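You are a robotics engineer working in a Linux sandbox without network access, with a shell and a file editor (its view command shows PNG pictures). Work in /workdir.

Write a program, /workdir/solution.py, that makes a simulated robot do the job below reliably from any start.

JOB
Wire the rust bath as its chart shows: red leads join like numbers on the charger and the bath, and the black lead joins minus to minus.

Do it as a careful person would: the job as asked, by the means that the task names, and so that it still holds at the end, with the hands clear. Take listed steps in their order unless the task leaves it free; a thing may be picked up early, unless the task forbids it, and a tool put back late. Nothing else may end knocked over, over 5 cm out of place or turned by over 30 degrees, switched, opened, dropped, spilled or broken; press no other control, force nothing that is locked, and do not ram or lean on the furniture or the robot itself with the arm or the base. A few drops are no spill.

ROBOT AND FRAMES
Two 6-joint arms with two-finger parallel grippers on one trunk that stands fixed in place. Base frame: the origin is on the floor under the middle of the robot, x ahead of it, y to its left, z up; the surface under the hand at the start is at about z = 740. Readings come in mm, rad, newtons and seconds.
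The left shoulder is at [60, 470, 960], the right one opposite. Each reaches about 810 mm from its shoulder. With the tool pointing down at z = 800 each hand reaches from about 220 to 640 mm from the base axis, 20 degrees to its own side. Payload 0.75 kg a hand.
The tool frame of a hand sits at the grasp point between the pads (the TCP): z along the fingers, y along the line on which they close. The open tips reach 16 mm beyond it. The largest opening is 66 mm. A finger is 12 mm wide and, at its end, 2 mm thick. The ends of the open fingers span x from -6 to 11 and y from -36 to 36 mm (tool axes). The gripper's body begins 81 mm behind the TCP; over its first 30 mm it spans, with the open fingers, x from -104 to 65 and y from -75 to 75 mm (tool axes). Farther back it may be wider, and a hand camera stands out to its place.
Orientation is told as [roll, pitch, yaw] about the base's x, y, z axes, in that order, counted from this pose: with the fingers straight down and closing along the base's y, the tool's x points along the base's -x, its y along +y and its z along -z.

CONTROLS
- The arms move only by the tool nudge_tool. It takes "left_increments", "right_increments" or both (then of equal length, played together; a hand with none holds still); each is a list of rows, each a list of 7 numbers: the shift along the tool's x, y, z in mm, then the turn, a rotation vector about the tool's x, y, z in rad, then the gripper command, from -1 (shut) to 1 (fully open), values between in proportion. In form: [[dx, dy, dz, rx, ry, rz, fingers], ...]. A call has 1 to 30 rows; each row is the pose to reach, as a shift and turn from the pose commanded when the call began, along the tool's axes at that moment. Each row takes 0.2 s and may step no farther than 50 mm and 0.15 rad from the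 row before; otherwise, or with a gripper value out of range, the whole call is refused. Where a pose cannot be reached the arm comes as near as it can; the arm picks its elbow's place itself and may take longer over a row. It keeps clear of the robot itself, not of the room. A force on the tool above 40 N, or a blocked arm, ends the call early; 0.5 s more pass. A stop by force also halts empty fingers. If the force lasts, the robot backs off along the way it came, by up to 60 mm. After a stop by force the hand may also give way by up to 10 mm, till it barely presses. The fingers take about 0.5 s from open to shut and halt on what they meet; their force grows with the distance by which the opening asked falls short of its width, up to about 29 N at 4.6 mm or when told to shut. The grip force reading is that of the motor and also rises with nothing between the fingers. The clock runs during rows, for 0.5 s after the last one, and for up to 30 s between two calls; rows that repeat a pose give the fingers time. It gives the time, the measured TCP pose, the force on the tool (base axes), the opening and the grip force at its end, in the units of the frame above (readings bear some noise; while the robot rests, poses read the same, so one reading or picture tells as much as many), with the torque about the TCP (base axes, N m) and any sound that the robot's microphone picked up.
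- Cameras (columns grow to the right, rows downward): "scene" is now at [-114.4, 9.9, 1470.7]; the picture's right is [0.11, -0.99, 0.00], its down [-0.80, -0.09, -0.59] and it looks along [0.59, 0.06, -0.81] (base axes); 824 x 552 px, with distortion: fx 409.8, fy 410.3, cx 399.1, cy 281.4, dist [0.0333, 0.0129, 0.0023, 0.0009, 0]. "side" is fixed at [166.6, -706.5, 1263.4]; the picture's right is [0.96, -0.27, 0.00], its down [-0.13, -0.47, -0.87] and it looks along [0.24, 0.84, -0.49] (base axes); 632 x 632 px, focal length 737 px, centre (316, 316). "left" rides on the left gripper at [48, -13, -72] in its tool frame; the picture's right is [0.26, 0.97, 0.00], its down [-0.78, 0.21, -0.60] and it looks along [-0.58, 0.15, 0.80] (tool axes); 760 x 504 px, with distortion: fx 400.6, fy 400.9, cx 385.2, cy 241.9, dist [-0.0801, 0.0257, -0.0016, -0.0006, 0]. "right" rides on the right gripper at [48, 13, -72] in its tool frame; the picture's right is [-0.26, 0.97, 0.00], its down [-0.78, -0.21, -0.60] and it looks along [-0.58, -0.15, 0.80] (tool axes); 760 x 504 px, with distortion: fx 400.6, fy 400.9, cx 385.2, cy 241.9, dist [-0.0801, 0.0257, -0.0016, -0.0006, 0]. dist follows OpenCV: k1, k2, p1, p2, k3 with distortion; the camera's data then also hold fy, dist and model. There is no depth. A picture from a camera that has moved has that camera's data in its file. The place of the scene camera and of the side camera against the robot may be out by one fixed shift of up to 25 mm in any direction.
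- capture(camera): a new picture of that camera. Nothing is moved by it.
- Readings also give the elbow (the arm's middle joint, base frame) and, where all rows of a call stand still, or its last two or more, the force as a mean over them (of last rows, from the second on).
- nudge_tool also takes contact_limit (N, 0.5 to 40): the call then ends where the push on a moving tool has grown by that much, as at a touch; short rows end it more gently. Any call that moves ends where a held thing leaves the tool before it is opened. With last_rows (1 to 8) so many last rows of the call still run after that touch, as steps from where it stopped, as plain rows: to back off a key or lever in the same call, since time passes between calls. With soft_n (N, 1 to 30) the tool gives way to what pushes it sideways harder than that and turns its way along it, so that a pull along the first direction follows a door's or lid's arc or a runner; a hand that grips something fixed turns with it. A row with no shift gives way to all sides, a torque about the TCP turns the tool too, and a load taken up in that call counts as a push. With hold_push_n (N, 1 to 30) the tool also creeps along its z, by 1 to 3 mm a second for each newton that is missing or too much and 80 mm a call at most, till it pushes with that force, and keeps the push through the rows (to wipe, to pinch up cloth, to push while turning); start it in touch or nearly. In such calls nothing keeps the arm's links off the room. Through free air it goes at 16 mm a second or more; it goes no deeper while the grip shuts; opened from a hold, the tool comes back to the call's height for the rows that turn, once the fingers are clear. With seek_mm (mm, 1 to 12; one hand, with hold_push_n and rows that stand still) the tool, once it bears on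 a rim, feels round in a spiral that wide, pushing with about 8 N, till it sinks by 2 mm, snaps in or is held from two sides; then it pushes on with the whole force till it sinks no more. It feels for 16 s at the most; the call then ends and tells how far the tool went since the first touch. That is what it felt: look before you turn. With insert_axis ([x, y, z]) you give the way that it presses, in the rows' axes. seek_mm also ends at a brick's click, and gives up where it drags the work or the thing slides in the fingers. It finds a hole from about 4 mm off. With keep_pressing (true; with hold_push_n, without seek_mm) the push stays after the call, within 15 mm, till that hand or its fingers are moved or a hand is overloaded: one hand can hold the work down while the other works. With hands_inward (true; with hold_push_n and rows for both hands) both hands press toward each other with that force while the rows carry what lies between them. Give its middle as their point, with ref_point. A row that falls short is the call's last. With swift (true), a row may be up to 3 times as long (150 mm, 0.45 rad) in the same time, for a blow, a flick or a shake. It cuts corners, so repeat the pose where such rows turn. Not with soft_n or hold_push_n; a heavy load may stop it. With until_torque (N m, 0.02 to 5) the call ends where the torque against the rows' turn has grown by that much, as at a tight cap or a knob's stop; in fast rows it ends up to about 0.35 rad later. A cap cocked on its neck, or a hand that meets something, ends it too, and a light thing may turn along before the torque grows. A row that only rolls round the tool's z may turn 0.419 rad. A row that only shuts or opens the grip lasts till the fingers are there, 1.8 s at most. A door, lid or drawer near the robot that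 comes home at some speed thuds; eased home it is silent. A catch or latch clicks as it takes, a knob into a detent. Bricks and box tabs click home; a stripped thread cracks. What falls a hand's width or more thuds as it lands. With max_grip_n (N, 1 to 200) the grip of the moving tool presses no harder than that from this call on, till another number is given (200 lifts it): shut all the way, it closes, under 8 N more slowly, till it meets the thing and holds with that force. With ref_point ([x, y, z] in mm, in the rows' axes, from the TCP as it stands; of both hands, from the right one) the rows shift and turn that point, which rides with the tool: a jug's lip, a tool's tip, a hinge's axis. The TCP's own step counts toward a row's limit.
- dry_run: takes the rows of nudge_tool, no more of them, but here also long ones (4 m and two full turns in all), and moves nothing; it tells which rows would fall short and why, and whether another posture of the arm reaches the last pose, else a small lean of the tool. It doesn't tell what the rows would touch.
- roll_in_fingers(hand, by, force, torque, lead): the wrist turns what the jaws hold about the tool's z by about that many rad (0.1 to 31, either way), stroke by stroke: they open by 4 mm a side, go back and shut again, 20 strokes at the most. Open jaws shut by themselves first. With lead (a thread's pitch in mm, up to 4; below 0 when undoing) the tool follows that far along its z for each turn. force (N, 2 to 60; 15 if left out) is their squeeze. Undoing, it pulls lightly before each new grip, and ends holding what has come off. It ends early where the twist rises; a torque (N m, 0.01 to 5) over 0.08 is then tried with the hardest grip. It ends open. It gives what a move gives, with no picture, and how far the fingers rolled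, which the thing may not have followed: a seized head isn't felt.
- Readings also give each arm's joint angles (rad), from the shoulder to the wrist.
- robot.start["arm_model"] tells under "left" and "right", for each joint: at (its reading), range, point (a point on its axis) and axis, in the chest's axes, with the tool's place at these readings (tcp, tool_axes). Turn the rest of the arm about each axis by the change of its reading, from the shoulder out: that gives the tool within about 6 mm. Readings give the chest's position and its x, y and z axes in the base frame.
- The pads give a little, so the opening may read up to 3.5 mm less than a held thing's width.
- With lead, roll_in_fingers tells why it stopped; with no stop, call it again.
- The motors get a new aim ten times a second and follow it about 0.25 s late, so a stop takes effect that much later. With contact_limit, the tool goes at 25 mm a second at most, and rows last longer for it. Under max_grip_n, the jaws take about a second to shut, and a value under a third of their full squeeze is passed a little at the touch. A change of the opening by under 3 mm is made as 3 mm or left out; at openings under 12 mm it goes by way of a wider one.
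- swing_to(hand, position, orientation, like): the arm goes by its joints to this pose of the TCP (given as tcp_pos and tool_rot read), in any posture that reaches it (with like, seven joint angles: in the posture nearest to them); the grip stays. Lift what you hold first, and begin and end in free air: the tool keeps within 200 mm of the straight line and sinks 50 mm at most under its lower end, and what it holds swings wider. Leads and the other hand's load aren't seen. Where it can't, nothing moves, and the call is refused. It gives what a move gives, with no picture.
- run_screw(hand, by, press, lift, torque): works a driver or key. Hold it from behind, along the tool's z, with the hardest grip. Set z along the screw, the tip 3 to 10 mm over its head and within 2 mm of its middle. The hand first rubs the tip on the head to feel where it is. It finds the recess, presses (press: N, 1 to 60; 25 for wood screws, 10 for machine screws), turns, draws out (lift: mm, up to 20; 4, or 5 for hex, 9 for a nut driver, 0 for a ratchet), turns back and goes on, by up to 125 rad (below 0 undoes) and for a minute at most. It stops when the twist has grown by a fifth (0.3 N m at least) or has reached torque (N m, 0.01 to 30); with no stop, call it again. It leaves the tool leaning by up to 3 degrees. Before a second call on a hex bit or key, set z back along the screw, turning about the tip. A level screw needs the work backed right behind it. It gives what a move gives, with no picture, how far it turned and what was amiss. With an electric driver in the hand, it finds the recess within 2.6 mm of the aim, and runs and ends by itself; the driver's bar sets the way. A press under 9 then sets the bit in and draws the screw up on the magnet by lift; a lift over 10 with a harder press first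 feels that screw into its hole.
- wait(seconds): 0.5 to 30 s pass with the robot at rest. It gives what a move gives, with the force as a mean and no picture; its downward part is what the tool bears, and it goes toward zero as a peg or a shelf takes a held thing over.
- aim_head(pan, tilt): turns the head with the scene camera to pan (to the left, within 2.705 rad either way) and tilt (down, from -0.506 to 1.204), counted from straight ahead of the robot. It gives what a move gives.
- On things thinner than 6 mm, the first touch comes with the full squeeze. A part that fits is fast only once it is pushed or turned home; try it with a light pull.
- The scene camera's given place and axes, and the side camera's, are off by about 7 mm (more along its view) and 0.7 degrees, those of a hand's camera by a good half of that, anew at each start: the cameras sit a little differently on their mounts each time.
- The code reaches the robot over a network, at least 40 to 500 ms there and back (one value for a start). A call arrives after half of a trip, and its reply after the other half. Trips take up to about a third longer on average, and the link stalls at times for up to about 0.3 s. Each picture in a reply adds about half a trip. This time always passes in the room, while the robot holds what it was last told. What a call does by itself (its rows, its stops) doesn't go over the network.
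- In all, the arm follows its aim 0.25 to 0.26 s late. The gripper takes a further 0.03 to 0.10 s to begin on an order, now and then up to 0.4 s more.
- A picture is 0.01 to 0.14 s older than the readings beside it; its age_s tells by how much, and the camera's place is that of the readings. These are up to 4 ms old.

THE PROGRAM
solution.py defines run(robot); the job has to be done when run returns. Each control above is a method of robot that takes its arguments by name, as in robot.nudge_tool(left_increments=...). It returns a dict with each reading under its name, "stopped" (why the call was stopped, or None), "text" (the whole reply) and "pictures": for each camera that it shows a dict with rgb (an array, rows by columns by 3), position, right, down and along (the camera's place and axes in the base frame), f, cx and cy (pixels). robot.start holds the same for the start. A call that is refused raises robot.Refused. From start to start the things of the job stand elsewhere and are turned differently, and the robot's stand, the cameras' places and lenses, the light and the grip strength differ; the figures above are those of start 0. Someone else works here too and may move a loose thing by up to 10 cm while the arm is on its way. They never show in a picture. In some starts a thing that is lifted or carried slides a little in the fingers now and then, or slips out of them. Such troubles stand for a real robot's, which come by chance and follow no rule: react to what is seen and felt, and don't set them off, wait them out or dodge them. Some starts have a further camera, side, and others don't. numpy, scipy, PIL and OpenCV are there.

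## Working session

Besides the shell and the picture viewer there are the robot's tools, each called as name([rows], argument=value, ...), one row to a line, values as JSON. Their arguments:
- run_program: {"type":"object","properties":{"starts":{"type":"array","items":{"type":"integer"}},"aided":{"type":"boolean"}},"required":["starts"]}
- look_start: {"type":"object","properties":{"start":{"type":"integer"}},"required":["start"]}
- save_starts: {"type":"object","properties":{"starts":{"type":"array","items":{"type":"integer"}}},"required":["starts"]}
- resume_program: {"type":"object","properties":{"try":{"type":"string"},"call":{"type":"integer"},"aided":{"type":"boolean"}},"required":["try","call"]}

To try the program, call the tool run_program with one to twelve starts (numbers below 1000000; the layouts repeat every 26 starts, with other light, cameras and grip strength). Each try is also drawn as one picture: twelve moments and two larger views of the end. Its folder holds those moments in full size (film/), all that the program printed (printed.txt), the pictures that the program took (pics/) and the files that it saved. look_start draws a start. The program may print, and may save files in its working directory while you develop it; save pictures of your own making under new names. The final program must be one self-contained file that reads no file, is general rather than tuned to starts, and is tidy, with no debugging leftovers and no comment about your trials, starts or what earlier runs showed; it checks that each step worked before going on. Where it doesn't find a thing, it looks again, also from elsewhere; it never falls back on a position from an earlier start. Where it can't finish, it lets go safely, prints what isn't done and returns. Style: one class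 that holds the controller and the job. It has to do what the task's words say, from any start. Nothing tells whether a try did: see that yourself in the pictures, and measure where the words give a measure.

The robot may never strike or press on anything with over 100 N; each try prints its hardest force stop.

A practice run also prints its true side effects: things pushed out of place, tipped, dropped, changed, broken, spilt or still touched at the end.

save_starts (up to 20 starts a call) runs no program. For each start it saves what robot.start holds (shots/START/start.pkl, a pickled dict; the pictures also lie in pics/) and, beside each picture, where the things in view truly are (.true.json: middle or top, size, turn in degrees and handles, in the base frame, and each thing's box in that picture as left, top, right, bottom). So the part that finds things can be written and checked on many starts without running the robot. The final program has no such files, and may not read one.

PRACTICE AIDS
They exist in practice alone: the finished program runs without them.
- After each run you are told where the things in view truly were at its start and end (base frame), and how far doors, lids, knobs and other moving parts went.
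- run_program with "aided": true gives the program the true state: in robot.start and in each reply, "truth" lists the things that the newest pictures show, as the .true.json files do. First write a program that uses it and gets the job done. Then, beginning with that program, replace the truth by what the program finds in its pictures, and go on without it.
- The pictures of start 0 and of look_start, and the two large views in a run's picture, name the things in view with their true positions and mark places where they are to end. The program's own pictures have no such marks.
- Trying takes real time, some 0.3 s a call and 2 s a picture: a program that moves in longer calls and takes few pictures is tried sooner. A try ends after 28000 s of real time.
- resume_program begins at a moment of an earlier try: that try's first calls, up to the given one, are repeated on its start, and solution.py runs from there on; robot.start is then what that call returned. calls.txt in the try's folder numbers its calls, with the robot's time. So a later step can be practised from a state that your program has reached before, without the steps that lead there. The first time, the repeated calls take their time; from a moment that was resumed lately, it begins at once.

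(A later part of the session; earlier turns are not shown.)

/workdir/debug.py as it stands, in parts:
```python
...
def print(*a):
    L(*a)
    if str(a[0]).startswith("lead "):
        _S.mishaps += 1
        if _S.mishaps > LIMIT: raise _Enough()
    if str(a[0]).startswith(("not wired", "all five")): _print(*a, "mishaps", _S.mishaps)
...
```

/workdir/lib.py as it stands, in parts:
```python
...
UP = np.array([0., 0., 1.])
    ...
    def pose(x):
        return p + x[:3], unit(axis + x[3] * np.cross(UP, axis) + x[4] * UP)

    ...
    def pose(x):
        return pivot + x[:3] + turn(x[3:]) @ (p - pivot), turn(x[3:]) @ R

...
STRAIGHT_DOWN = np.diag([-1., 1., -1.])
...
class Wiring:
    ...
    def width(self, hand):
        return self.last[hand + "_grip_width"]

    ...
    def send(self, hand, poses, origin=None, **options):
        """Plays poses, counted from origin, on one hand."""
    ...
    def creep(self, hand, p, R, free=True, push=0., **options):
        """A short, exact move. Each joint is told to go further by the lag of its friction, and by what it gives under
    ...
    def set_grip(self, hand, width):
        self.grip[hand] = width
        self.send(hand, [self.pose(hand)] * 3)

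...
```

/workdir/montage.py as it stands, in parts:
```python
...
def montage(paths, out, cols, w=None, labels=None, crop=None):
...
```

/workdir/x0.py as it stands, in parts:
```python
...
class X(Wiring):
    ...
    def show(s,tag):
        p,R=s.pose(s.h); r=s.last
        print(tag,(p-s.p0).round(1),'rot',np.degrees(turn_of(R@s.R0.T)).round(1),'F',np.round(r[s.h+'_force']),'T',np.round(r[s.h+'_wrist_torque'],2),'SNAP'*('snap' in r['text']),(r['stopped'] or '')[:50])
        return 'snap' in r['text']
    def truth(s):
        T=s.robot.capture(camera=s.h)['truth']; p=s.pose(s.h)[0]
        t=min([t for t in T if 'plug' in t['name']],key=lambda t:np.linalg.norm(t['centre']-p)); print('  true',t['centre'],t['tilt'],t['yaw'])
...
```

```bash
cd /workdir; cat lg.sh; ./lg.sh 027_start6 38 119 200
```

```text
#!/bin/bash
# lg.sh run from to [width]
awk -v a=$2 -v b=$3 '{ if (match($0,/^ *#[0-9]+/)) { s=substr($0,RSTART,RLENGTH); sub(/ *#/,"",s); n=s+0 } if (n>=a && n<=b) print }' /workdir/runs/$1*/log.txt | sed 's/^ *//; s/  */ /g; s/\[ /[/g; s/ \]/]/g' | cut -c1-${4:-170}
#38 pic scene 
dev charger [567.2 113.5 820.] [0. -0.1 0.] d [0. 0. -0.] score 0.79 [24, 24, 26, 24, 22]
dev bath [579. -129.3 846.2] [-0. -0.1 -0.] d [0.3 -0. 0.] score 0.69 [27, 30, 18, 25, 29]
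plugs R[396 -105 747]96/97 R[263 -281 747]96/97 R[381 -299 747]95/96 K[347 -295 747]91/97 R[314 -309 747]91/97 R[467 261 747]93/95 K[350 240 747]82/91 R[270 254 747]88/88 R[304 226 748]83/86 R[384 237
plugs 
= stands loose ['plugR[314. -309.]', 'plugR[263. -281.]', 'plugK[347. -295.]', 'plugR[381. -299.]', 'plugR[396. -105.]', 'plugR[467. 261.]', 'plugK[350. 240.]', 'plugR[304. 226.]', 'plugR[270. 254.]',
advance 2
next_step 2
= (plugR[467. 261.],charger,bath)
take left plugR[467. 261.] True
#39 t59 l 12 m[411.4 284.8 905.] -> [409.4 285.8 903.9] F [-3. 2. -1.] w 66.0 
#40 t61 l 6 c[437.9 270.8 845.] -> [436.4 270. 846.] F [-4. 3. 1.] w 66.0 
spot left plugR[467. 261.]
#41 pic left true [433.0, 270.0, 748.0] tilt 90 yaw -168.0
plugs R[439 274 743]100/100 R[354 260 741]37/78
= ([438.9 274.1 743.],[-0.1 1. 0.])
#42 t63 l 6 c[438.9 274.1 790.5] -> [441.1 274. 791.6] F [0. -0. 0.] w 31.0 
#43 t64 l 2 c[438.9 274.1 790.5] -> [439.6 272.9 790.3] F [1. -0. 1.] w 31.0 
#44 pic left true [433.0, 270.0, 748.0] tilt 90 yaw -168.0
plugs R[435 269 745]96/91
#45 t66 l 3 c[434.7 269. 769.3] -> [434.8 269.6 770.1] F [2. -1. 1.] w 31.0 
#46 pic left true [433.0, 270.0, 748.0] tilt 90 yaw -168.0
plugs R[434 267 745]100/87
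#47 t67 l 2 c[434.4 266.7 769.6] -> [433.3 267.9 768.9] F [-4. 2. 1.] w 31.0 
#48 pic left true [433.0, 270.0, 748.0] tilt 90 yaw -168.0
plugs R[435 266 745]100/87
lower left [434.8 266.2 752.9] R[-84. 0. 0.] 6
#49 t68 l 2 c[434.8 266.2 762.9] -> [435.5 265.4 763.4] F [-3. 1. 1.] w 31.0 
#50 t70 l 2 c[434.8 266.2 760.4] -> [435.2 266.4 759.6] F [-2. 2. 2.] w 31.0 
#51 t70 l 2 c[434.8 266.2 757.9] -> [434.4 265.2 757.4] F [-1. 1. 0.] w 31.0 
#52 t72 l 2 c[434.8 266.2 755.4] -> [434.8 266.7 755.7] F [-4. 1. 2.] w 31.0 
#53 t72 l 2 c[434.8 266.2 752.9] -> [435.8 266.7 755.3] F [-7. 4. 8.] w 30.4 
= 2.43
#54 t74 l 3 -> [437.8 266.6 755.1] F [-4. 2. 8.] w 13.6 
#55 t75 l 4 m[439.3 251.7 840.1] -> [431.7 254.5 820.5] F [-1. 0. -3.] w 13.6 
#56 pic left true [430.0, 256.0, 814.0] tilt 91 yaw 179.0
held False 0.22 0.24 [0.1 -3.2 6.] slant 90.4
held True 0.80 0.76 [-2.6 0.2 9.6] slant 93.5
mount [(array([4.3, -0.4, 1.7]), np.float64(0.94)), (array([4.4, -3.9, -6.3]), np.float64(0.98))] offset [array([-32.6, 5.1, -0.]), array([-29.5, 9.7, -0.])]
trim
#57 t79 l 11 m[406.6 247. 822.7] -> [413.3 245. 827.8] F [3. -2. -1.] w 13.6 
#58 t81 l 5 c[426.8 261.7 785.7] -> [427.5 262. 789.2] F [0. -1. 1.] w 13.6 
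lower left [426.8 261.7 752.7] R[-144. 0. 39.] 20
#59 t82 l 2 c[426.8 261.7 776.7] -> [427.1 263.1 777.5] F [-2. 3. 2.] w 13.6 
#60 t83 l 2 c[426.8 261.7 774.2] -> [429.1 260.2 775.] F [-2. 2. 3.] w 13.6 
#61 t84 l 2 c[426.8 261.7 771.7] -> [426.7 261.9 772.3] F [-2. 4. 4.] w 13.6 
#62 t85 l 2 c[426.8 261.7 769.2] -> [427.7 261.1 771.7] F [-1. 3. 6.] w 13.6 
= 19.04
#63 t86 l 3 c[427.7 261.1 771.7] F7 -> [423.7 262. 763.9] F [0. 1. 4.] w 14.4 {'max_grip_n': 6.0} 
#64 t88 l 3 c[427.7 261.1 763.9] F7 -> [423. 262.7 760.] F [-9. 3. 13.] w 14.4 {'max_grip_n': 6.0} 
#65 t89 l 4 c[427.7 261.1 760.] F7 -> [423.4 262.6 759.9] F [-12. 6. 20.] w 14.5 {'max_grip_n': 6.0} 
#66 t91 l 5 -> [424.3 262.3 759.8] F [-11. 4. 20.] w 13.6 {'max_grip_n': 200.0} 
#67 t92 l 2 c[424.3 262.3 759.8] -> [424.3 262.2 759.9] F [-4. 3. 12.] w 13.6 
#68 t93 l 3 m[424.3 262.2 829.9] -> [423.7 262.1 815.9] F [3. -3. -3.] w 13.6 
#69 pic left true [421.0, 280.0, 805.0] tilt 98 yaw 40.0
held False 0.28 0.35 [-2.6 0.4 9.6] slant 51.0
held True 0.88 0.88 [-0.9 0.3 7.6] slant 65.0
#70 t96 l 8 m[363.7 255.3 822.7] -> [362.6 256.4 833.2] F [-3. 3. 0.] w 13.6 
#71 t98 l 5 c[366.3 280.1 785.7] -> [367.4 277.7 786.] F [2. -1. 2.] w 13.6 
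lower left [366.3 280.1 752.7] R[-96. 0. 39.] 20
#72 t99 l 2 c[366.3 280.1 776.7] -> [365.8 280. 775.9] F [2. -1. 1.] w 13.6 
#73 t100 l 2 c[366.3 280.1 774.2] -> [366.1 281.9 773.4] F [-2. 3. 2.] w 13.6 
#74 t101 l 2 c[366.3 280.1 771.7] -> [366.2 279.6 771.5] F [-3. 3. 2.] w 13.6 
#75 t102 l 2 c[366.3 280.1 769.2] -> [365.5 279.7 770.1] F [-1. 2. 2.] w 13.6 
#76 t103 l 2 c[366.3 280.1 766.7] -> [365.2 279.7 768.] F [0. -0. 1.] w 13.6 
#77 t104 l 2 c[366.3 280.1 764.2] -> [364.5 280.2 765.2] F [-0. -0. 2.] w 13.6 
#78 t105 l 2 c[366.3 280.1 761.7] -> [365.2 279.7 763.6] F [-2. 2. 2.] w 13.6 
#79 t106 l 2 c[366.3 280.1 759.2] -> [365.5 279.7 761.] F [-2. 2. 2.] w 13.6 
#80 t107 l 2 c[366.3 280.1 756.7] -> [365.3 280. 759.1] F [-6. 4. 8.] w 13.4 
#81 t108 l 2 c[366.3 280.1 754.2] -> [365.5 279.9 759.1] F [-4. 3. 11.] w 13.6 
= 6.44
#82 t109 l 3 c[365.5 279.9 759.1] F7 -> [365.3 279.9 759.] F [1. -2. 15.] w 14.2 {'max_grip_n': 6.0} 
#83 t110 l 5 -> [365.6 279.9 759.] F [2. -2. 16.] w 13.6 {'max_grip_n': 200.0} 
#84 t112 l 2 c[365.6 279.9 759.] -> [365.5 279.8 759.1] F [2. -2. 6.] w 13.6 
#85 t113 l 3 m[365.5 279.8 829.1] -> [362.7 281.2 816.] F [2. -2. -2.] w 13.6 
#86 pic left true [352.0, 293.0, 806.0] tilt 100 yaw 105.0
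held False 0.27 0.18 [-0.8 0.4 7.7] slant 51.0
held True 0.96 0.88 [-0.8 0.3 7.5] slant 64.7
#87 t115 l 3 m[371.6 181.8 822.7] -> [371.8 186.6 833.7] F [-2. 4. 0.] w 13.6 
#88 t117 l 5 c[379.3 205.6 785.7] -> [380.5 201.7 788.7] F [1. -1. 2.] w 13.6 
#89 t118 l 2 c[379.3 205.6 785.7] -> [379.8 205.7 784.2] F [3. -3. -1.] w 13.6 
lower left [379.3 205.6 752.7] R[-108. 0. 39.] 20
#90 t119 l 2 c[379.3 205.6 776.7] -> [379.2 206.6 777.1] F [-2. 3. 1.] w 13.6 
#91 t120 l 2 c[379.3 205.6 774.2] -> [378.1 205.2 774.5] F [-3. 3. 2.] w 13.6 
#92 t121 l 2 c[379.3 205.6 771.7] -> [380.7 205.9 771.6] F [-2. 3. 2.] w 13.6 
#93 t122 l 2 c[379.3 205.6 769.2] -> [379.8 206.5 768.1] F [-1. 2. 1.] w 13.6 
#94 t123 l 2 c[379.3 205.6 766.7] -> [378.9 206. 765.9] F [0. 1. 1.] w 13.6 
#95 t124 l 2 c[379.3 205.6 764.2] -> [378.5 206.2 762.5] F [-0. 1. 1.] w 13.6 
#96 t125 l 2 c[379.3 205.6 759.2] -> [379.4 205.3 760.3] F [-5. 5. 6.] w 13.4 
#97 t126 l 2 c[379.3 205.6 756.7] -> [379.6 205.2 760.2] F [-3. 0. 10.] w 13.4 
= 7.54
#98 t127 l 3 c[379.6 205.2 760.2] F7 -> [379.4 205.3 760.1] F [-1. -1. 19.] w 14.2 {'max_grip_n': 6.0} 
#99 t129 l 5 -> [379.6 205.3 760.1] F [-2. -2. 20.] w 13.4 {'max_grip_n': 200.0} 
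#100 t130 l 2 c[379.6 205.3 760.1] -> [379.6 205.2 760.2] F [-2. -1. 10.] w 13.4 
#101 t131 l 3 m[379.6 205.2 830.2] -> [377.4 208.2 811.9] F [2. -2. -2.] w 13.6 
#102 pic left true [370.0, 222.0, 801.0] tilt 99 yaw 94.0
held False 0.33 0.18 [-1.2 0.4 7.3] slant 51.0
held True 0.91 0.88 [-0.9 0.4 7.8] slant 64.8
#103 t135 l 6 m[318.2 256.8 822.7] -> [318.9 254.6 825.1] F [3. -4. -2.] w 13.6 
#104 t136 l 5 c[310.5 280.6 785.7] -> [309.7 280.7 790.7] F [1. -2. 1.] w 13.6 
lower left [310.5 280.6 752.7] R[-72. 0. 39.] 20
#105 t138 l 3 c[310.5 280.6 776.7] -> [309.5 281.5 776.4] F [-2. 2. 2.] w 13.6 
#106 t138 l 2 c[310.5 280.6 774.2] -> [310.4 281.2 774.2] F [-4. 3. 2.] w 13.6 
#107 t140 l 2 c[310.5 280.6 771.7] -> [311.4 280. 771.2] F [-2. 2. 2.] w 13.6 
#108 t140 l 2 c[310.5 280.6 769.2] -> [311.8 279.6 768.7] F [-2. 3. 1.] w 13.6 
#109 t142 l 2 c[310.5 280.6 766.7] -> [310.9 280.6 766.5] F [-1. 0. 2.] w 13.6 
#110 t142 l 2 c[310.5 280.6 764.2] -> [310.9 280.6 763.5] F [-1. 0. 1.] w 13.6 
#111 t144 l 2 c[310.5 280.6 761.7] -> [311.9 278.8 761.8] F [-3. 2. 2.] w 13.6 
#112 t144 l 2 c[310.5 280.6 759.2] -> [311.2 279.3 758.6] F [-1. 1. 2.] w 13.6 
#113 t145 l 2 c[310.5 280.6 756.7] -> [310.6 279.9 757.] F [0. -0. 6.] w 13.6 
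#114 t146 l 2 c[310.5 280.6 754.2] -> [310.6 279.9 757.] F [-0. 0. 10.] w 13.6 
= 4.34
#115 t147 l 2 c[310.6 279.9 757.] F7 -> [310.4 279.7 756.8] F [-1. 2. 15.] w 14.2 {'max_grip_n': 6.0} 
#116 t149 l 5 -> [310.7 279.8 756.8] F [-1. 1. 18.] w 13.6 {'max_grip_n': 200.0} 
#117 t150 l 2 c[310.7 279.8 756.8] -> [310.6 279.8 756.8] F [-0. 0. 10.] w 13.6 
#118 t151 l 3 m[310.6 279.8 826.8] -> [308.9 281. 814.3] F [2. -3. -1.] w 13.6 
#119 pic left true [295.0, 288.0, 808.0] tilt 101 yaw 128.0
held False 0.34 0.09 [-1. 0.4 7.7] slant 51.0
held True 0.97 0.88 [-0.8 0.3 7.5] slant 64.2
!! the plug does not take its slant
!! the plug does not take its slant
lead 2: the plug does not take its slant
recover
put_back
```

```bash
cd /workdir; cat xb.sh; cat x0.py; cat x1.py | head -50; python3 ov.py 027_start6 56,69,86,102 2>&1 | tail -3; cat ov.py
```

```text
#!/bin/bash
cd /workdir; (cat lib.py x0.py $1; shift; for a in "$@"; do echo "$a"; done) > solution.py
np.set_printoptions(precision=1, suppress=True, linewidth=250)
class X(Wiring):
    def __init__(s, robot):
        s.robot=robot; s.last=robot.start
        s.shoulder={h: np.array([60,470.*SIDES[h],960]) for h in SIDES}
        s.h=h=min(SIDES,key=lambda h:robot.start[h+'_grip_width'])
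        s.grip={k: 0. if k==h else 66. for k in SIDES}; s.lag={k: np.zeros(6) for k in SIDES}
        a=np.radians(50); s.held=Bag(hand=h,p=np.array([1.,0,10]),axis=np.array([np.sin(a),0,np.cos(a)]),plug=Bag())
        s.p0,s.R0=s.pose(h)
    def show(s,tag):
        p,R=s.pose(s.h); r=s.last
        print(tag,(p-s.p0).round(1),'rot',np.degrees(turn_of(R@s.R0.T)).round(1),'F',np.round(r[s.h+'_force']),'T',np.round(r[s.h+'_wrist_torque'],2),'SNAP'*('snap' in r['text']),(r['stopped'] or '')[:50])
        return 'snap' in r['text']
    def truth(s):
        T=s.robot.capture(camera=s.h)['truth']; p=s.pose(s.h)[0]
        t=min([t for t in T if 'plug' in t['name']],key=lambda t:np.linalg.norm(t['centre']-p)); print('  true',t['centre'],t['tilt'],t['yaw'])
    def raw(s,rows,**k):
        s.last=s.robot.nudge_tool(**{s.h+'_increments':[[*map(float,r),-1.] for r in rows]},**k)
    def down(s): return list(map(float,s.pose(s.h)[1].T@-UP))
def run(robot):
    s=X(robot); h=s.h
    p,R=s.pose(h); pivot=p+R@(s.held.p+22*s.held.axis)
    if V==3:
        for f in (10,20,21,22,23,24,25,26,27,28):
            s.creep(h,np.r_[p[:2],s.pose(h)[0][2]],R,free=False,push=f)
            if s.show('f%d'%f): break
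    if V==4:
        for i,f in enumerate(range(6,28,2)):
            a=4*(-1)**i
            T=turn(np.radians(a*UP)); q=pivot+T@(p-pivot); z=(s.pose(h)[0]+s.pose(h)[1]@(s.held.p+22*s.held.axis))[2]-pivot[2]
            s.creep(h,q+z*UP,T@R,free=False,push=f)
            if s.show('tw%d'%f): break
    s.truth()
import sys,glob
from montage import *
d=glob.glob('runs/'+sys.argv[1]+'*')[0]; n=[int(a) for a in sys.argv[2].split(',')]
box=eval(sys.argv[3]) if len(sys.argv)>3 else (130,0,630,330); cols=int(sys.argv[4]) if len(sys.argv)>4 else min(len(n),3)
montage([d+'/o%03d.jpg'%k for k in n],'v/a.png',cols,crop=box,labels=n,w=int(sys.argv[5]) if len(sys.argv)>5 else None)
```

View /workdir/v/a.png

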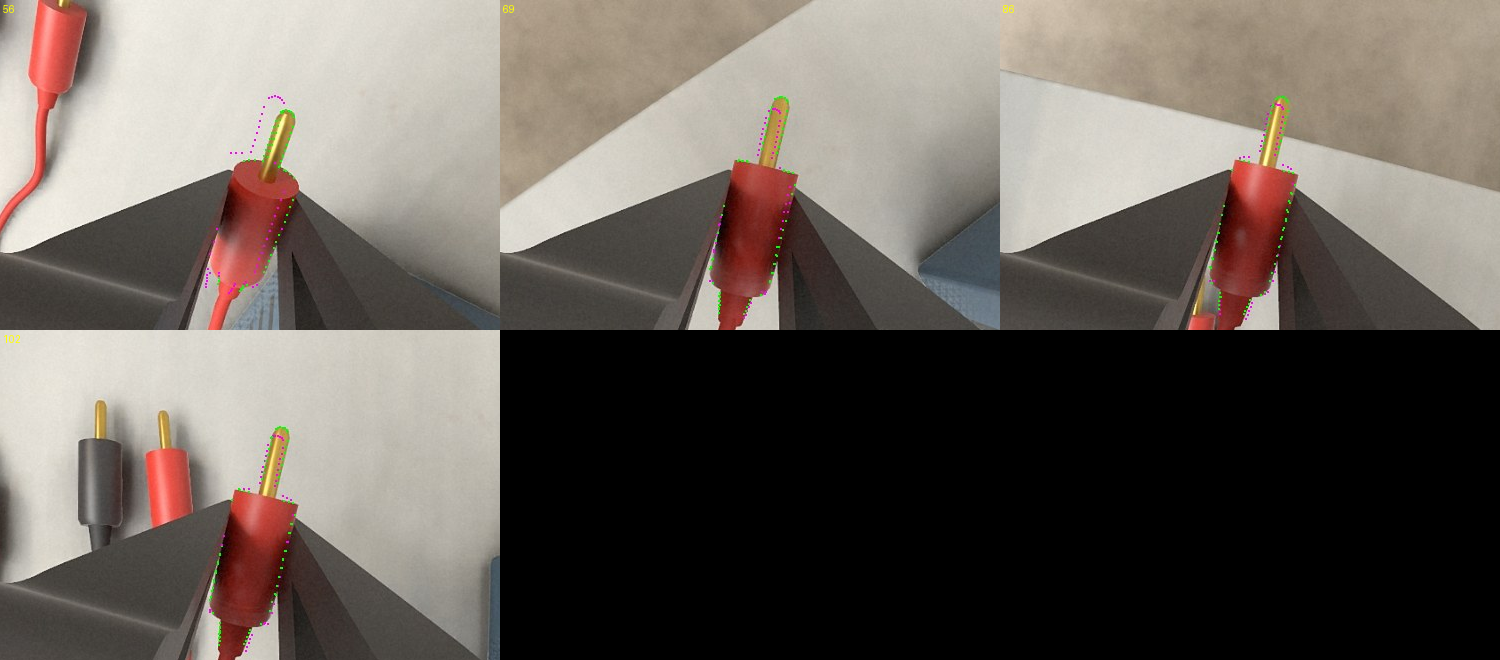

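```bash
cd /workdir; cat > x2.py <<'E'
def run(robot):
    s=X(robot); h=s.h; s.held=None
    s.truth()
    s.send(h,[s.pose(h)]*3); s.show('unload'); s.truth()
    s.set_grip(h,20.); s.show('open'); print(s.width(h)); s.truth()
    s.grip[h]=0.; s.send(h,[s.pose(h)]*5,max_grip_n=200.); s.show('shut'); print(s.width(h)); s.truth()
    p,R=s.pose(h); s.creep(h,p,R,free=False); s.creep(h,p+40*UP,R); s.show('lift'); s.truth()
    print(np.degrees(Rotation.from_matrix(s.pose(h)[1] @ STRAIGHT_DOWN).as_euler("ZXY")))
E
./xb.sh x2.py; ls runs | tail -5
```

```text
026_start7
027_start0
027_start20
027_start3
027_start6
```

resume_program(try="027_start6", call=65, aided=true)

```text
start 6: the program ran to its end; ended at 96 s after 10 calls; force stops 0; side effects: rb lead3 a is still touched; picture: runs/028_start6/film.png
truly, at the start (base frame, mm): red lead middle [238.0, -7.0, 743.0]; red banana plug middle [240.0, 262.0, 747.0], turned 178.0 degrees; red banana plug middle [236.0, -276.0, 747.0], turned 178.0 degrees; red lead middle [280.0, -34.0, 743.0]; red banana plug middle [274.0, 235.0, 747.0], turned 180.0 degrees; red banana plug middle [286.0, -303.0, 747.0], turned 179.0 degrees; red lead middle [352.0, -23.0, 743.0]; red banana plug middle [352.0, 246.0, 747.0], turned -180.0 degrees; red banana plug middle [352.0, -292.0, 747.0], turned 180.0 degrees; red lead middle [422.0, -28.0, 743.0]; red banana plug middle [431.0, 241.0, 747.0], turned 177.0 degrees; red banana plug middle [413.0, -297.0, 747.0], turned 176.0 degrees; black lead middle [319.0, -20.0, 743.0]; black banana plug middle [319.0, 249.0, 747.0], turned -180.0 degrees; black banana plug middle [319.0, -289.0, 747.0], turned 180.0 degrees; blue charger middle [533.0,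 120.0, 780.0], turned -90.0 degrees
truly, at the end (base frame, mm): red lead middle [238.0, -7.0, 743.0]; red banana plug middle [240.0, 262.0, 747.0], turned 178.0 degrees; red banana plug middle [236.0, -276.0, 747.0], turned 178.0 degrees; red lead middle [280.0, -34.0, 743.0]; red banana plug middle [274.0, 235.0, 747.0], turned 180.0 degrees; red banana plug middle [286.0, -303.0, 747.0], turned 179.0 degrees; red lead middle [351.0, -23.0, 743.0]; red banana plug middle [352.0, 246.0, 748.0], turned 179.0 degrees; red banana plug middle [352.0, -292.0, 747.0], turned 180.0 degrees; red lead middle [384.0, 52.0, 751.0]; red banana plug middle [421.0, 281.0, 774.0], turned 104.0 degrees; red banana plug middle [367.0, -101.0, 748.0], turned -160.0 degrees; black lead middle [319.0, -20.0, 743.0]; black banana plug middle [319.0, 249.0, 747.0], turned -180.0 degrees; black banana plug middle [319.0, -289.0, 747.0], turned 180.0 degrees; blue charger middle [533.0, 120.0, 780.0], turned -90.0 degrees
  true [421.0, 282.0, 750.0] 99 38.0
unload [ 0.2 -0.1  0. ] rot [ 0.1 -0.1 -0.1] F [-13.   6.  22.] T [0.2 0.2 0.1]  
  true [421.0, 282.0, 750.0] 99 38.0
open [ 2.1 -2.1  0.2] rot [-0.1 -0.4 -0.6] F [-11.   3.  22.] T [0.2 0.2 0.1]  
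21.0
  true [422.0, 282.0, 751.0] 103 82.0
shut [ 1.9 -1.4  0.1] rot [-0.  -0.3 -0.3] F [-10.   5.  21.] T [0.2 0.2 0.1]  
13.6
  true [423.0, 280.0, 751.0] 102 101.0
lift [ 0.3  0.4 23.6] rot [ 0.5  1.  -0.4] F [ 2. -3. -3.] T [-0.1  0.  -0.1]  
  true [421.0, 281.0, 774.0] 101 104.0
[-143.8   -1.6   37.9]
```

```bash
cd /workdir; ls runs/028_start6/pics runs/028_start6/film; cat montage.py; python3 -c "
from montage import *
import glob
montage(sorted(glob.glob('runs/028_start6/pics/*left.png'))[:6],'v/a.png',3,crop=(130,0,630,400))"
```

```text
runs/028_start6/film:
00_0s.png
01_5s.png
02_20s.png
03_26s.png
04_38s.png
05_44s.png
06_59s.png
07_64s.png
08_75s.png
09_81s.png
10_92s.png
11_96s.png

runs/028_start6/pics:
081_left.json
081_left.png
083_left.json
083_left.png
086_left.json
086_left.png
088_left.json
088_left.png
091_left.json
091_left.png
import sys
from PIL import Image, ImageDraw
def montage(paths, out, cols, w=None, labels=None, crop=None):
    ims=[Image.open(p).convert('RGB') if isinstance(p,str) else p for p in paths]
    if crop: ims=[i.crop(crop) for i in ims]
    if w: ims=[i.resize((w,int(i.height*w/i.width)),Image.LANCZOS) for i in ims]
    W=max(i.width for i in ims);H=max(i.height for i in ims)
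    rows=(len(ims)+cols-1)//cols
    M=Image.new('RGB',(W*cols,H*rows))
    for k,i in enumerate(ims):
        M.paste(i,((k%cols)*W,(k//cols)*H))
        ImageDraw.Draw(M).text(((k%cols)*W+3,(k//cols)*H+3),str(labels[k] if labels else k),fill=(255,255,0))
    M.save(out)
```

View /workdir/runs/028_start6/film.png

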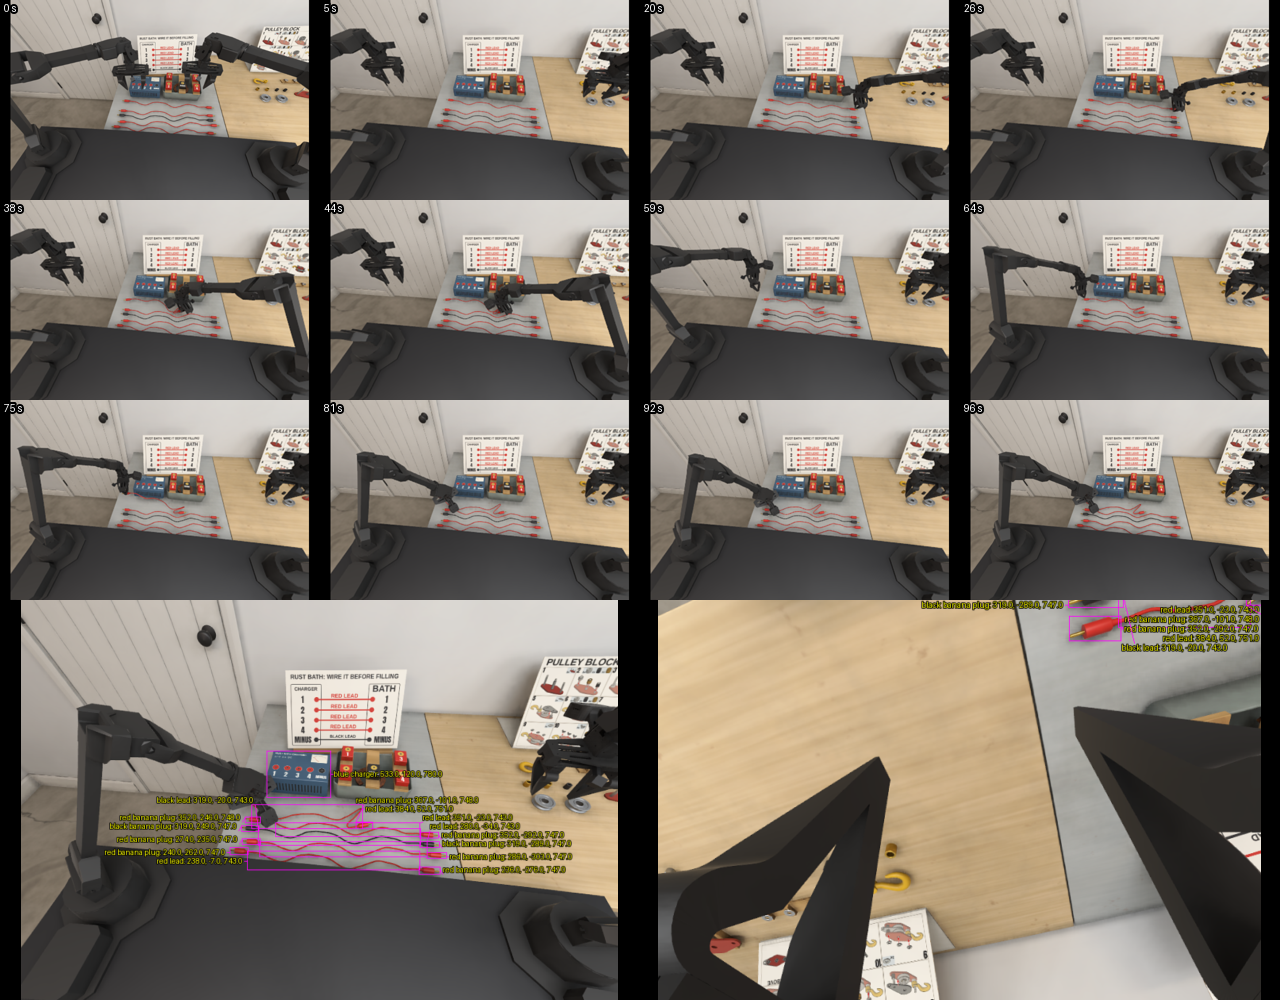

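View /workdir/v/a.png

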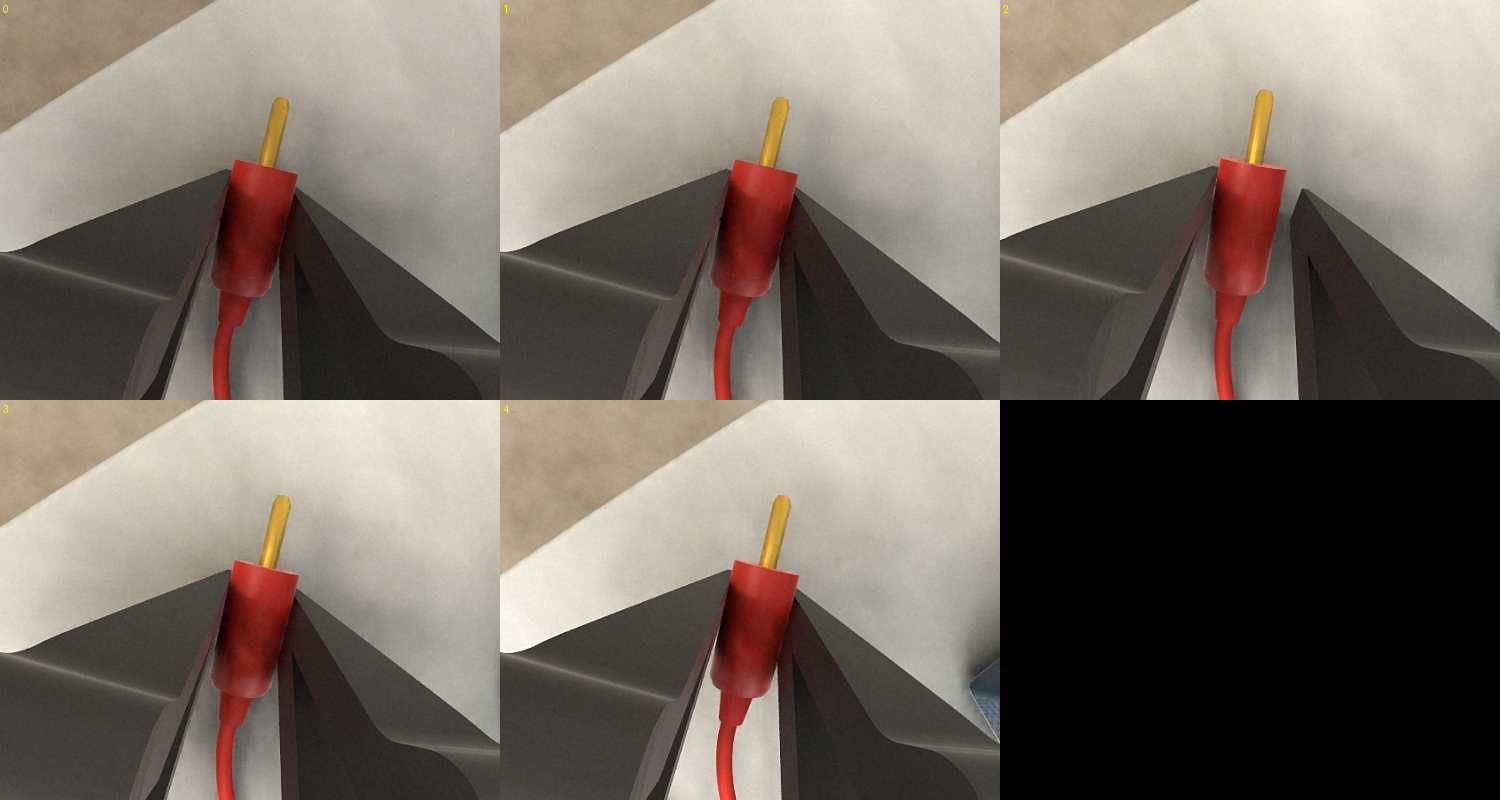

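```bash
cd /workdir; for r in 027_start0 027_start20 027_start3 027_start6; do echo == $r; grep -B3 "held True" runs/$r/log.txt | grep -E "pic|held True" | paste - - | sed 's/  */ /g; s/pic //; s/held True//; s/true//' | cut -c1-120 | head -22; done; echo; for r in runs/025_start{0,20,3}; do grep "held True" $r/log.txt | sed 's/  */ /g' | awk '$NF<70' | head -8; done; grep -n "TIP\b.*=\|^PIN\|^def plug_outline" -A0 vis.py; sed -n '/^def plug_outline/,/^def [a-z_]*(/p' vis.py
```

```text
== 027_start0
 #45 right  [328.0, -187.0, 810.0] tilt 92 yaw 52.0	  0.71 0.71 [-1.3 -0.2 9.3] slant 89.1
 #77 left  [423.0, 332.0, 811.0] tilt 96 yaw 144.0	  0.76 0.41 [-1.3 0.2 8.8] slant 90.2
 #94 left  [374.0, 353.0, 810.0] tilt 104 yaw 81.0	  0.86 0.88 [0.7 0.4 8.1] slant 67.7
 #113 left  [412.0, 365.0, 807.0] tilt 106 yaw -175.0	  0.94 0.85 [0.7 0.4 8.2] slant 67.3
 #132 left  [425.0, 334.0, 809.0] tilt 99 yaw 33.0	  0.83 0.88 [0.9 0.4 7.7] slant 63.1
 #150 left  [330.0, 351.0, 812.0] tilt 104 yaw 111.0	  0.95 0.88 [0.6 0.4 8.2] slant 67.8
 #192 left  [335.0, 191.0, 811.0] tilt 94 yaw 100.0	  0.88 0.76 [ 2. 0.3 12. ] slant 91.9
 #209 left  [290.0, 208.0, 808.0] tilt 104 yaw 113.0	  0.97 0.88 [ 4.3 0.4 11.1] slant 64.8
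 #226 left  [348.0, 174.0, 808.0] tilt 102 yaw 57.0	  0.89 0.88 [ 4.4 0.4 10.9] slant 63.6
 #244 left  [372.0, 249.0, 807.0] tilt 102 yaw 72.0	  0.97 0.88 [ 4.2 0.5 11.6] slant 64.2
 #261 left  [250.0, 148.0, 804.0] tilt 104 yaw 146.0	  0.95 0.88 [ 4.6 0.3 10.9] slant 65.0
 #303 left  [284.0, 236.0, 817.0] tilt 91 yaw -8.0	  0.84 0.76 [1.1 0.4 9.6] slant 88.6
 #321 left  [298.0, 303.0, 812.0] tilt 116 yaw 108.0	  0.89 0.76 [1.8 0.4 9.7] slant 74.7
 #339 left  [306.0, 75.0, 804.0] tilt 106 yaw 64.0	  0.82 0.71 [2.2 0.5 9.6] slant 68.0
 #358 left  [412.0, 153.0, 805.0] tilt 105 yaw 51.0	  0.85 0.88 [2.5 0.4 9. ] slant 68.7
 #377 left  [291.0, 232.0, 811.0] tilt 105 yaw -152.0	  0.85 0.78 [2.6 0.4 8.8] slant 67.2
== 027_start20
 #22 right  [486.0, -131.0, 801.0] tilt 92 yaw 32.0	  0.94 0.88 [-1.9 -0.5 10.4] slant -113.6
 #57 left  [475.0, 388.0, 810.0] tilt 92 yaw -168.0	  0.85 0.76 [ 0.2 0.4 12.3] slant 87.9
 #75 left  [463.0, 414.0, 808.0] tilt 99 yaw 59.0	  0.91 0.88 [ 1.9 0.5 10.8] slant 60.4
 #95 left  [401.0, 432.0, 808.0] tilt 99 yaw 102.0	  0.94 0.82 [ 1.8 0.5 11.4] slant 60.2
 #150 left  [364.0, 53.0, 808.0] tilt 80 yaw 177.0	  0.79 0.71 [-3.1 0.5 10.7] slant 83.2
 #166 left  [362.0, 32.0, 800.0] tilt 95 yaw 158.0	  0.87 0.76 [-1.2 0.5 8.6] slant 61.8
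 #184 left  [284.0, 113.0, 805.0] tilt 96 yaw 119.0	  0.85 0.71 [-0.7 0.3 7.8] slant 61.0
 #201 left  [331.0, 113.0, 802.0] tilt 95 yaw 158.0	  0.89 0.76 [-1.4 0.5 8.8] slant 59.2
 #256 right  [419.0, -135.0, 811.0] tilt 91 yaw 31.0	  0.82 0.76 [-1.5 -0.3 10.7] slant 92.6
 #286 left  [419.0, 421.0, 812.0] tilt 92 yaw -176.0	  0.81 0.76 [-0.6 0.4 10.3] slant 87.0
 #304 left  [418.0, 422.0, 809.0] tilt 105 yaw 94.0	  0.92 0.88 [0.9 0.5 8.9] slant 66.0
 #324 left  [378.0, 446.0, 812.0] tilt 105 yaw 126.0	  0.94 0.88 [0.8 0.6 9.5] slant 65.8
 #344 left  [406.0, 364.0, 808.0] tilt 105 yaw 103.0	  0.94 0.94 [0.9 0.5 9. ] slant 65.2
 #390 left  [310.0, 438.0, 821.0] tilt 82 yaw -137.0	  0.91 0.84 [ 3.6 0.5 11.4] slant 40.8
 #411 left  [291.0, 376.0, 811.0] tilt 82 yaw -126.0	  0.83 0.65 [ 3.9 0.5 12.3] slant 39.0
 #429 left  [330.0, 445.0, 817.0] tilt 81 yaw 176.0	  0.94 0.91 [ 3.7 0.5 11.2] slant 40.5
 #446 left  [285.0, 325.0, 808.0] tilt 82 yaw -138.0	  0.90 0.80 [ 3.4 0.6 12.1] slant 41.0
 #466 left  [298.0, 434.0, 810.0] tilt 82 yaw -113.0	  0.95 0.92 [ 3.7 0.4 11.1] slant 40.6
 #512 left  [333.0, 315.0, 819.0] tilt 99 yaw -151.0	  0.82 0.76 [1.3 0.4 7.9] slant 95.7
 #531 left  [337.0, 314.0, 811.0] tilt 111 yaw -107.0	  0.75 0.48 [2.4 0.4 7.7] slant 72.9
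 #551 left  [373.0, 257.0, 808.0] tilt 112 yaw 149.0	  0.83 0.71 [2.3 0.5 7.9] slant 71.4
 #572 left  [311.0, 210.0, 808.0] tilt 113 yaw 160.0	  0.82 0.59 [2.3 0.5 8. ] slant 70.5
== 027_start3
 #21 left  [429.0, 337.0, 815.0] tilt 89 yaw -165.0	  0.97 1.00 [-3.5 0.3 9.3] slant -110.5
 #82 left  [436.0, 404.0, 818.0] tilt 103 yaw 77.0	  0.66 0.94 [-1.6 0.2 7.2] slant 105.3
 #97 left  [341.0, 380.0, 811.0] tilt 113 yaw 85.0	  0.82 0.76 [0.1 0.2 4.6] slant 75.8
 #112 left  [413.0, 385.0, 811.0] tilt 113 yaw 19.0	  0.72 0.76 [0.2 0.2 4. ] slant 78.0
 #126 left  [391.0, 247.0, 814.0] tilt 112 yaw 33.0	  0.78 0.90 [-0.1 0.4 5.9] slant 72.7
 #142 left  [306.0, 377.0, 816.0] tilt 113 yaw 87.0	  0.78 0.76 [0.2 0.2 4.2] slant 76.6
 #185 left  [370.0, 387.0, 821.0] tilt 94 yaw 62.0	  0.86 0.88 [0.8 0.2 9.3] slant 61.5
 #200 left  [427.0, 288.0, 804.0] tilt 94 yaw 26.0	  0.83 0.86 [0.8 0.2 9.7] slant 62.1
 #215 left  [379.0, 386.0, 808.0] tilt 94 yaw 40.0	  0.85 0.86 [0.9 0.2 9.3] slant 61.4
 #231 left  [446.0, 362.0, 809.0] tilt 94 yaw 7.0	  0.85 0.88 [0.8 0.2 9.4] slant 61.5
 #246 left  [421.0, 194.0, 801.0] tilt 95 yaw 49.0	  0.83 0.87 [0.9 0.2 9.3] slant 61.5
 #286 right  [393.0, -146.0, 806.0] tilt 87 yaw 48.0	  0.92 0.94 [-4.7 -0.3 9.8] slant 69.2
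 #333 left  [297.0, 272.0, 822.0] tilt 107 yaw -30.0	  0.57 0.41 [-4.8 -0.1 5.3] slant 102.6
 #348 left  [302.0, 278.0, 813.0] tilt 115 yaw -6.0	  0.70 0.82 [-2.3 0.4 1.8] slant 77.0
 #364 left  [307.0, 148.0, 811.0] tilt 112 yaw 3.0	  0.75 0.59 [-1.1 -0.2 -1.5] slant 74.9
 #379 left  [336.0, 309.0, 824.0] tilt 107 yaw -130.0	  0.61 0.63 [ 1.5 0.1 -6.4] slant 57.4
 #383 left  [455.0, 277.0, 926.0] tilt 47 yaw 67.0	  0.82 0.82 [-1.5 0.1 -2.4] slant 70.7
 #394 left  [484.0, 267.0, 860.0] tilt 1 yaw 57.0	  0.74 0.63 [-2.4 0.3 -1.9] slant 69.1
 #402 left  [513.0, 262.0, 847.0] tilt 1 yaw 57.0	  0.72 0.58 [-2.5 0.4 -1.7] slant 68.7
 #413 left  [518.0, 256.0, 847.0] tilt 2 yaw 57.0	  0.71 0.63 [-3.6 0.3 -1.7] slant 70.8
 #424 left  [516.0, 255.0, 847.0] tilt 2 yaw 57.0	  0.69 0.64 [-3.7 0.4 -1.7] slant 73.0
 #435 left  [518.0, 254.0, 847.0] tilt 1 yaw 56.0	  0.68 0.29 [-8. 0.4 -2.2] slant 79.8
== 027_start6
 #22 right  [405.0, -287.0, 812.0] tilt 91 yaw 41.0	  0.81 0.76 [ 0.9 -0.3 10.8] slant 89.4
 #56 left  [430.0, 256.0, 814.0] tilt 91 yaw 179.0	  0.80 0.76 [-2.6 0.2 9.6] slant 93.5
 #69 left  [421.0, 280.0, 805.0] tilt 98 yaw 40.0	  0.88 0.88 [-0.9 0.3 7.6] slant 65.0
 #86 left  [352.0, 293.0, 806.0] tilt 100 yaw 105.0	  0.96 0.88 [-0.8 0.3 7.5] slant 64.7
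 #102 left  [370.0, 222.0, 801.0] tilt 99 yaw 94.0	  0.91 0.88 [-0.9 0.4 7.8] slant 64.8
 #119 left  [295.0, 288.0, 808.0] tilt 101 yaw 128.0	  0.97 0.88 [-0.8 0.3 7.5] slant 64.2
 #158 left  [347.0, 171.0, 813.0] tilt 105 yaw 131.0	  0.80 0.59 [0.2 0.4 8.4] slant 68.7
 #174 left  [299.0, 197.0, 805.0] tilt 100 yaw 136.0	  0.95 0.88 [-0. 0.3 8.1] slant 64.2
 #189 left  [346.0, 188.0, 808.0] tilt 98 yaw 78.0	  0.87 0.88 [-0.2 0.3 7.9] slant 64.7
 #203 left  [384.0, 111.0, 802.0] tilt 99 yaw 110.0	  0.87 0.88 [-0.1 0.4 7.9] slant 64.6
 #218 left  [340.0, 164.0, 805.0] tilt 101 yaw 153.0	  0.84 0.71 [0.1 0.4 8.3] slant 64.3
 #264 left  [274.0, 103.0, 813.0] tilt 102 yaw 142.0	  0.79 0.76 [1.5 0.2 9.2] slant 99.6
 #284 left  [252.0, 107.0, 805.0] tilt 107 yaw 168.0	  0.93 0.85 [4.1 0.2 8. ] slant 66.6
 #306 left  [281.0, 106.0, 809.0] tilt 106 yaw -142.0	  0.76 0.66 [5.1 0.2 7.1] slant 60.0
 #309 left  [462.0, 183.0, 928.0] tilt 41 yaw 1.0	  0.91 0.88 [4.1 0.2 8. ] slant 64.2
 #334 left  [516.0, 154.0, 847.0] tilt 2 yaw -1.0	  0.92 0.88 [3.5 0.3 8.5] slant 68.1
 #346 left  [518.0, 159.0, 846.0] tilt 9 yaw -2.0	  0.84 0.70 [2.8 0.4 8.2] slant 77.5
 #359 left  [520.0, 161.0, 847.0] tilt 1 yaw -1.0	  0.73 0.12 [1.8 0.3 7.8] slant 80.1
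 #379 left  [521.0, 170.0, 847.0] tilt 3 yaw -1.0	  0.78 0.35 [2.4 0.3 7.8] slant 81.1
 #422 right  [391.0, -85.0, 811.0] tilt 92 yaw 176.0	  0.83 0.76 [-0.1 -0.4 14.4] slant 91.0
 #453 left  [314.0, 17.0, 807.0] tilt 90 yaw 127.0	  0.73 0.76 [0.8 0.2 9. ] slant 85.0
 #474 left  [269.0, -13.0, 800.0] tilt 101 yaw 108.0	  0.85 0.88 [2.6 0.2 7.9] slant 59.3

 held True 0.93 0.88 [ 1.1 -0.2 10.7] slant 63.3
 held True 0.86 0.82 [ 1.4 -0.3 11.6] slant 59.7
 held True 0.83 0.82 [ 2.7 -0.4 14.7] slant 58.0
 held True 0.62 0.65 [ 3.7 -0.2 11.6] slant 59.1
 held True 0.60 0.75 [ 3.9 -0.2 11.5] slant 63.3
 held True 0.61 0.59 [ 3.8 -0.1 11.4] slant 58.5
 held True 0.92 0.94 [-6.1 0.5 9.5] slant -110.0
 held True 1.01 1.00 [ 2.4 0.5 13.2] slant 44.9
 held True 0.86 1.00 [-1.3 -0.4 9.4] slant -112.2
 held True 0.57 0.82 [2.5 0.3 8.5] slant -73.2
 held True 0.66 0.94 [1.5 0.3 9.5] slant -74.7
 held True 0.93 1.00 [-4.8 0.6 9.2] slant -109.3
 held True 0.82 0.94 [ 1. 0.4 13.1] slant 36.1
 held True 0.84 0.94 [-2.8 0.3 14. ] slant -85.6
 held True 0.82 1.00 [-4.2 0.2 10.2] slant -85.6
 held True 0.87 1.00 [-3.1 0.3 12.3] slant -85.4
 held True 0.76 0.88 [-2.4 0.2 10.1] slant -85.2
 held True 0.75 0.94 [-3. 0.3 10.4] slant -85.7
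 held True 0.78 0.88 [-3.5 0.2 10.2] slant -86.1
 held True 0.78 0.94 [-2.9 0.2 10.4] slant -86.3
 held True 0.81 1.00 [-4.3 0.3 10.4] slant -85.8
191:BODY, TIP, PIN = 14.5, 30.5, 1.85
--
195:def plug_outline(eye, centre, axis, colour):
def plug_outline(eye, centre, axis, colour):
    """The silhouette of a banana plug seen from eye; centre is the middle of its body, axis points to the pin.

    The sides come first, then the ENDS of the body and of the pin."""
    half, body, pin, tip = BODY, 7.5, PIN, TIP
    across = unit(np.cross(centre - eye, axis))
    away = np.cross(axis, across)
    range_ = (centre - eye) @ away
    parts = []
    for s0, r0, s1, r1, n, layer in ((1.5 - half, body, half - 1.5, body, 12, colour), (half + 3, pin, tip - 2, pin, 8, GOLD),
                                     (-22.5, 3.1, -half - 3, 3.95, 5, colour)):
        for side in (1, -1):
            lean = r0 / range_
            out = side * across * np.sqrt(1 - lean ** 2) - away * lean
            ends = [centre + s0 * axis + r0 * out, centre + s1 * axis + r1 * out]
            parts.append(strip(*ends[::side], n, layer))
    for s, r, end, angles, layer in ((half, body, 1, (-.95, -.75, -.55, .55, .75, .95), colour), (-half, body, -1, (-1.1, -.9, .9, 1.1), colour)):
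        a = np.array(angles)[:, None]
        rim = away * -np.sign((centre + s * axis - eye) @ axis) * end
        at = centre + s * axis + r * (np.sin(a) * across + np.cos(a) * rim)
        parts.append(np.c_[at, -end * (np.cos(a) * across - np.sin(a) * rim), np.full(len(a), layer)])
    a = np.linspace(-0.9, 0.9, 7)[:, None]
    ball = centre + (tip - pin) * axis
    ahead = np.cross(across, unit(ball - eye))
    parts.append(np.c_[ball + pin * (np.sin(a) * across + np.cos(a) * ahead), np.sin(a) * ahead - np.cos(a) * across, np.full(7, GOLD)])
    return np.vstack(parts)


def plug_score(view, centres, axes, colour):
```

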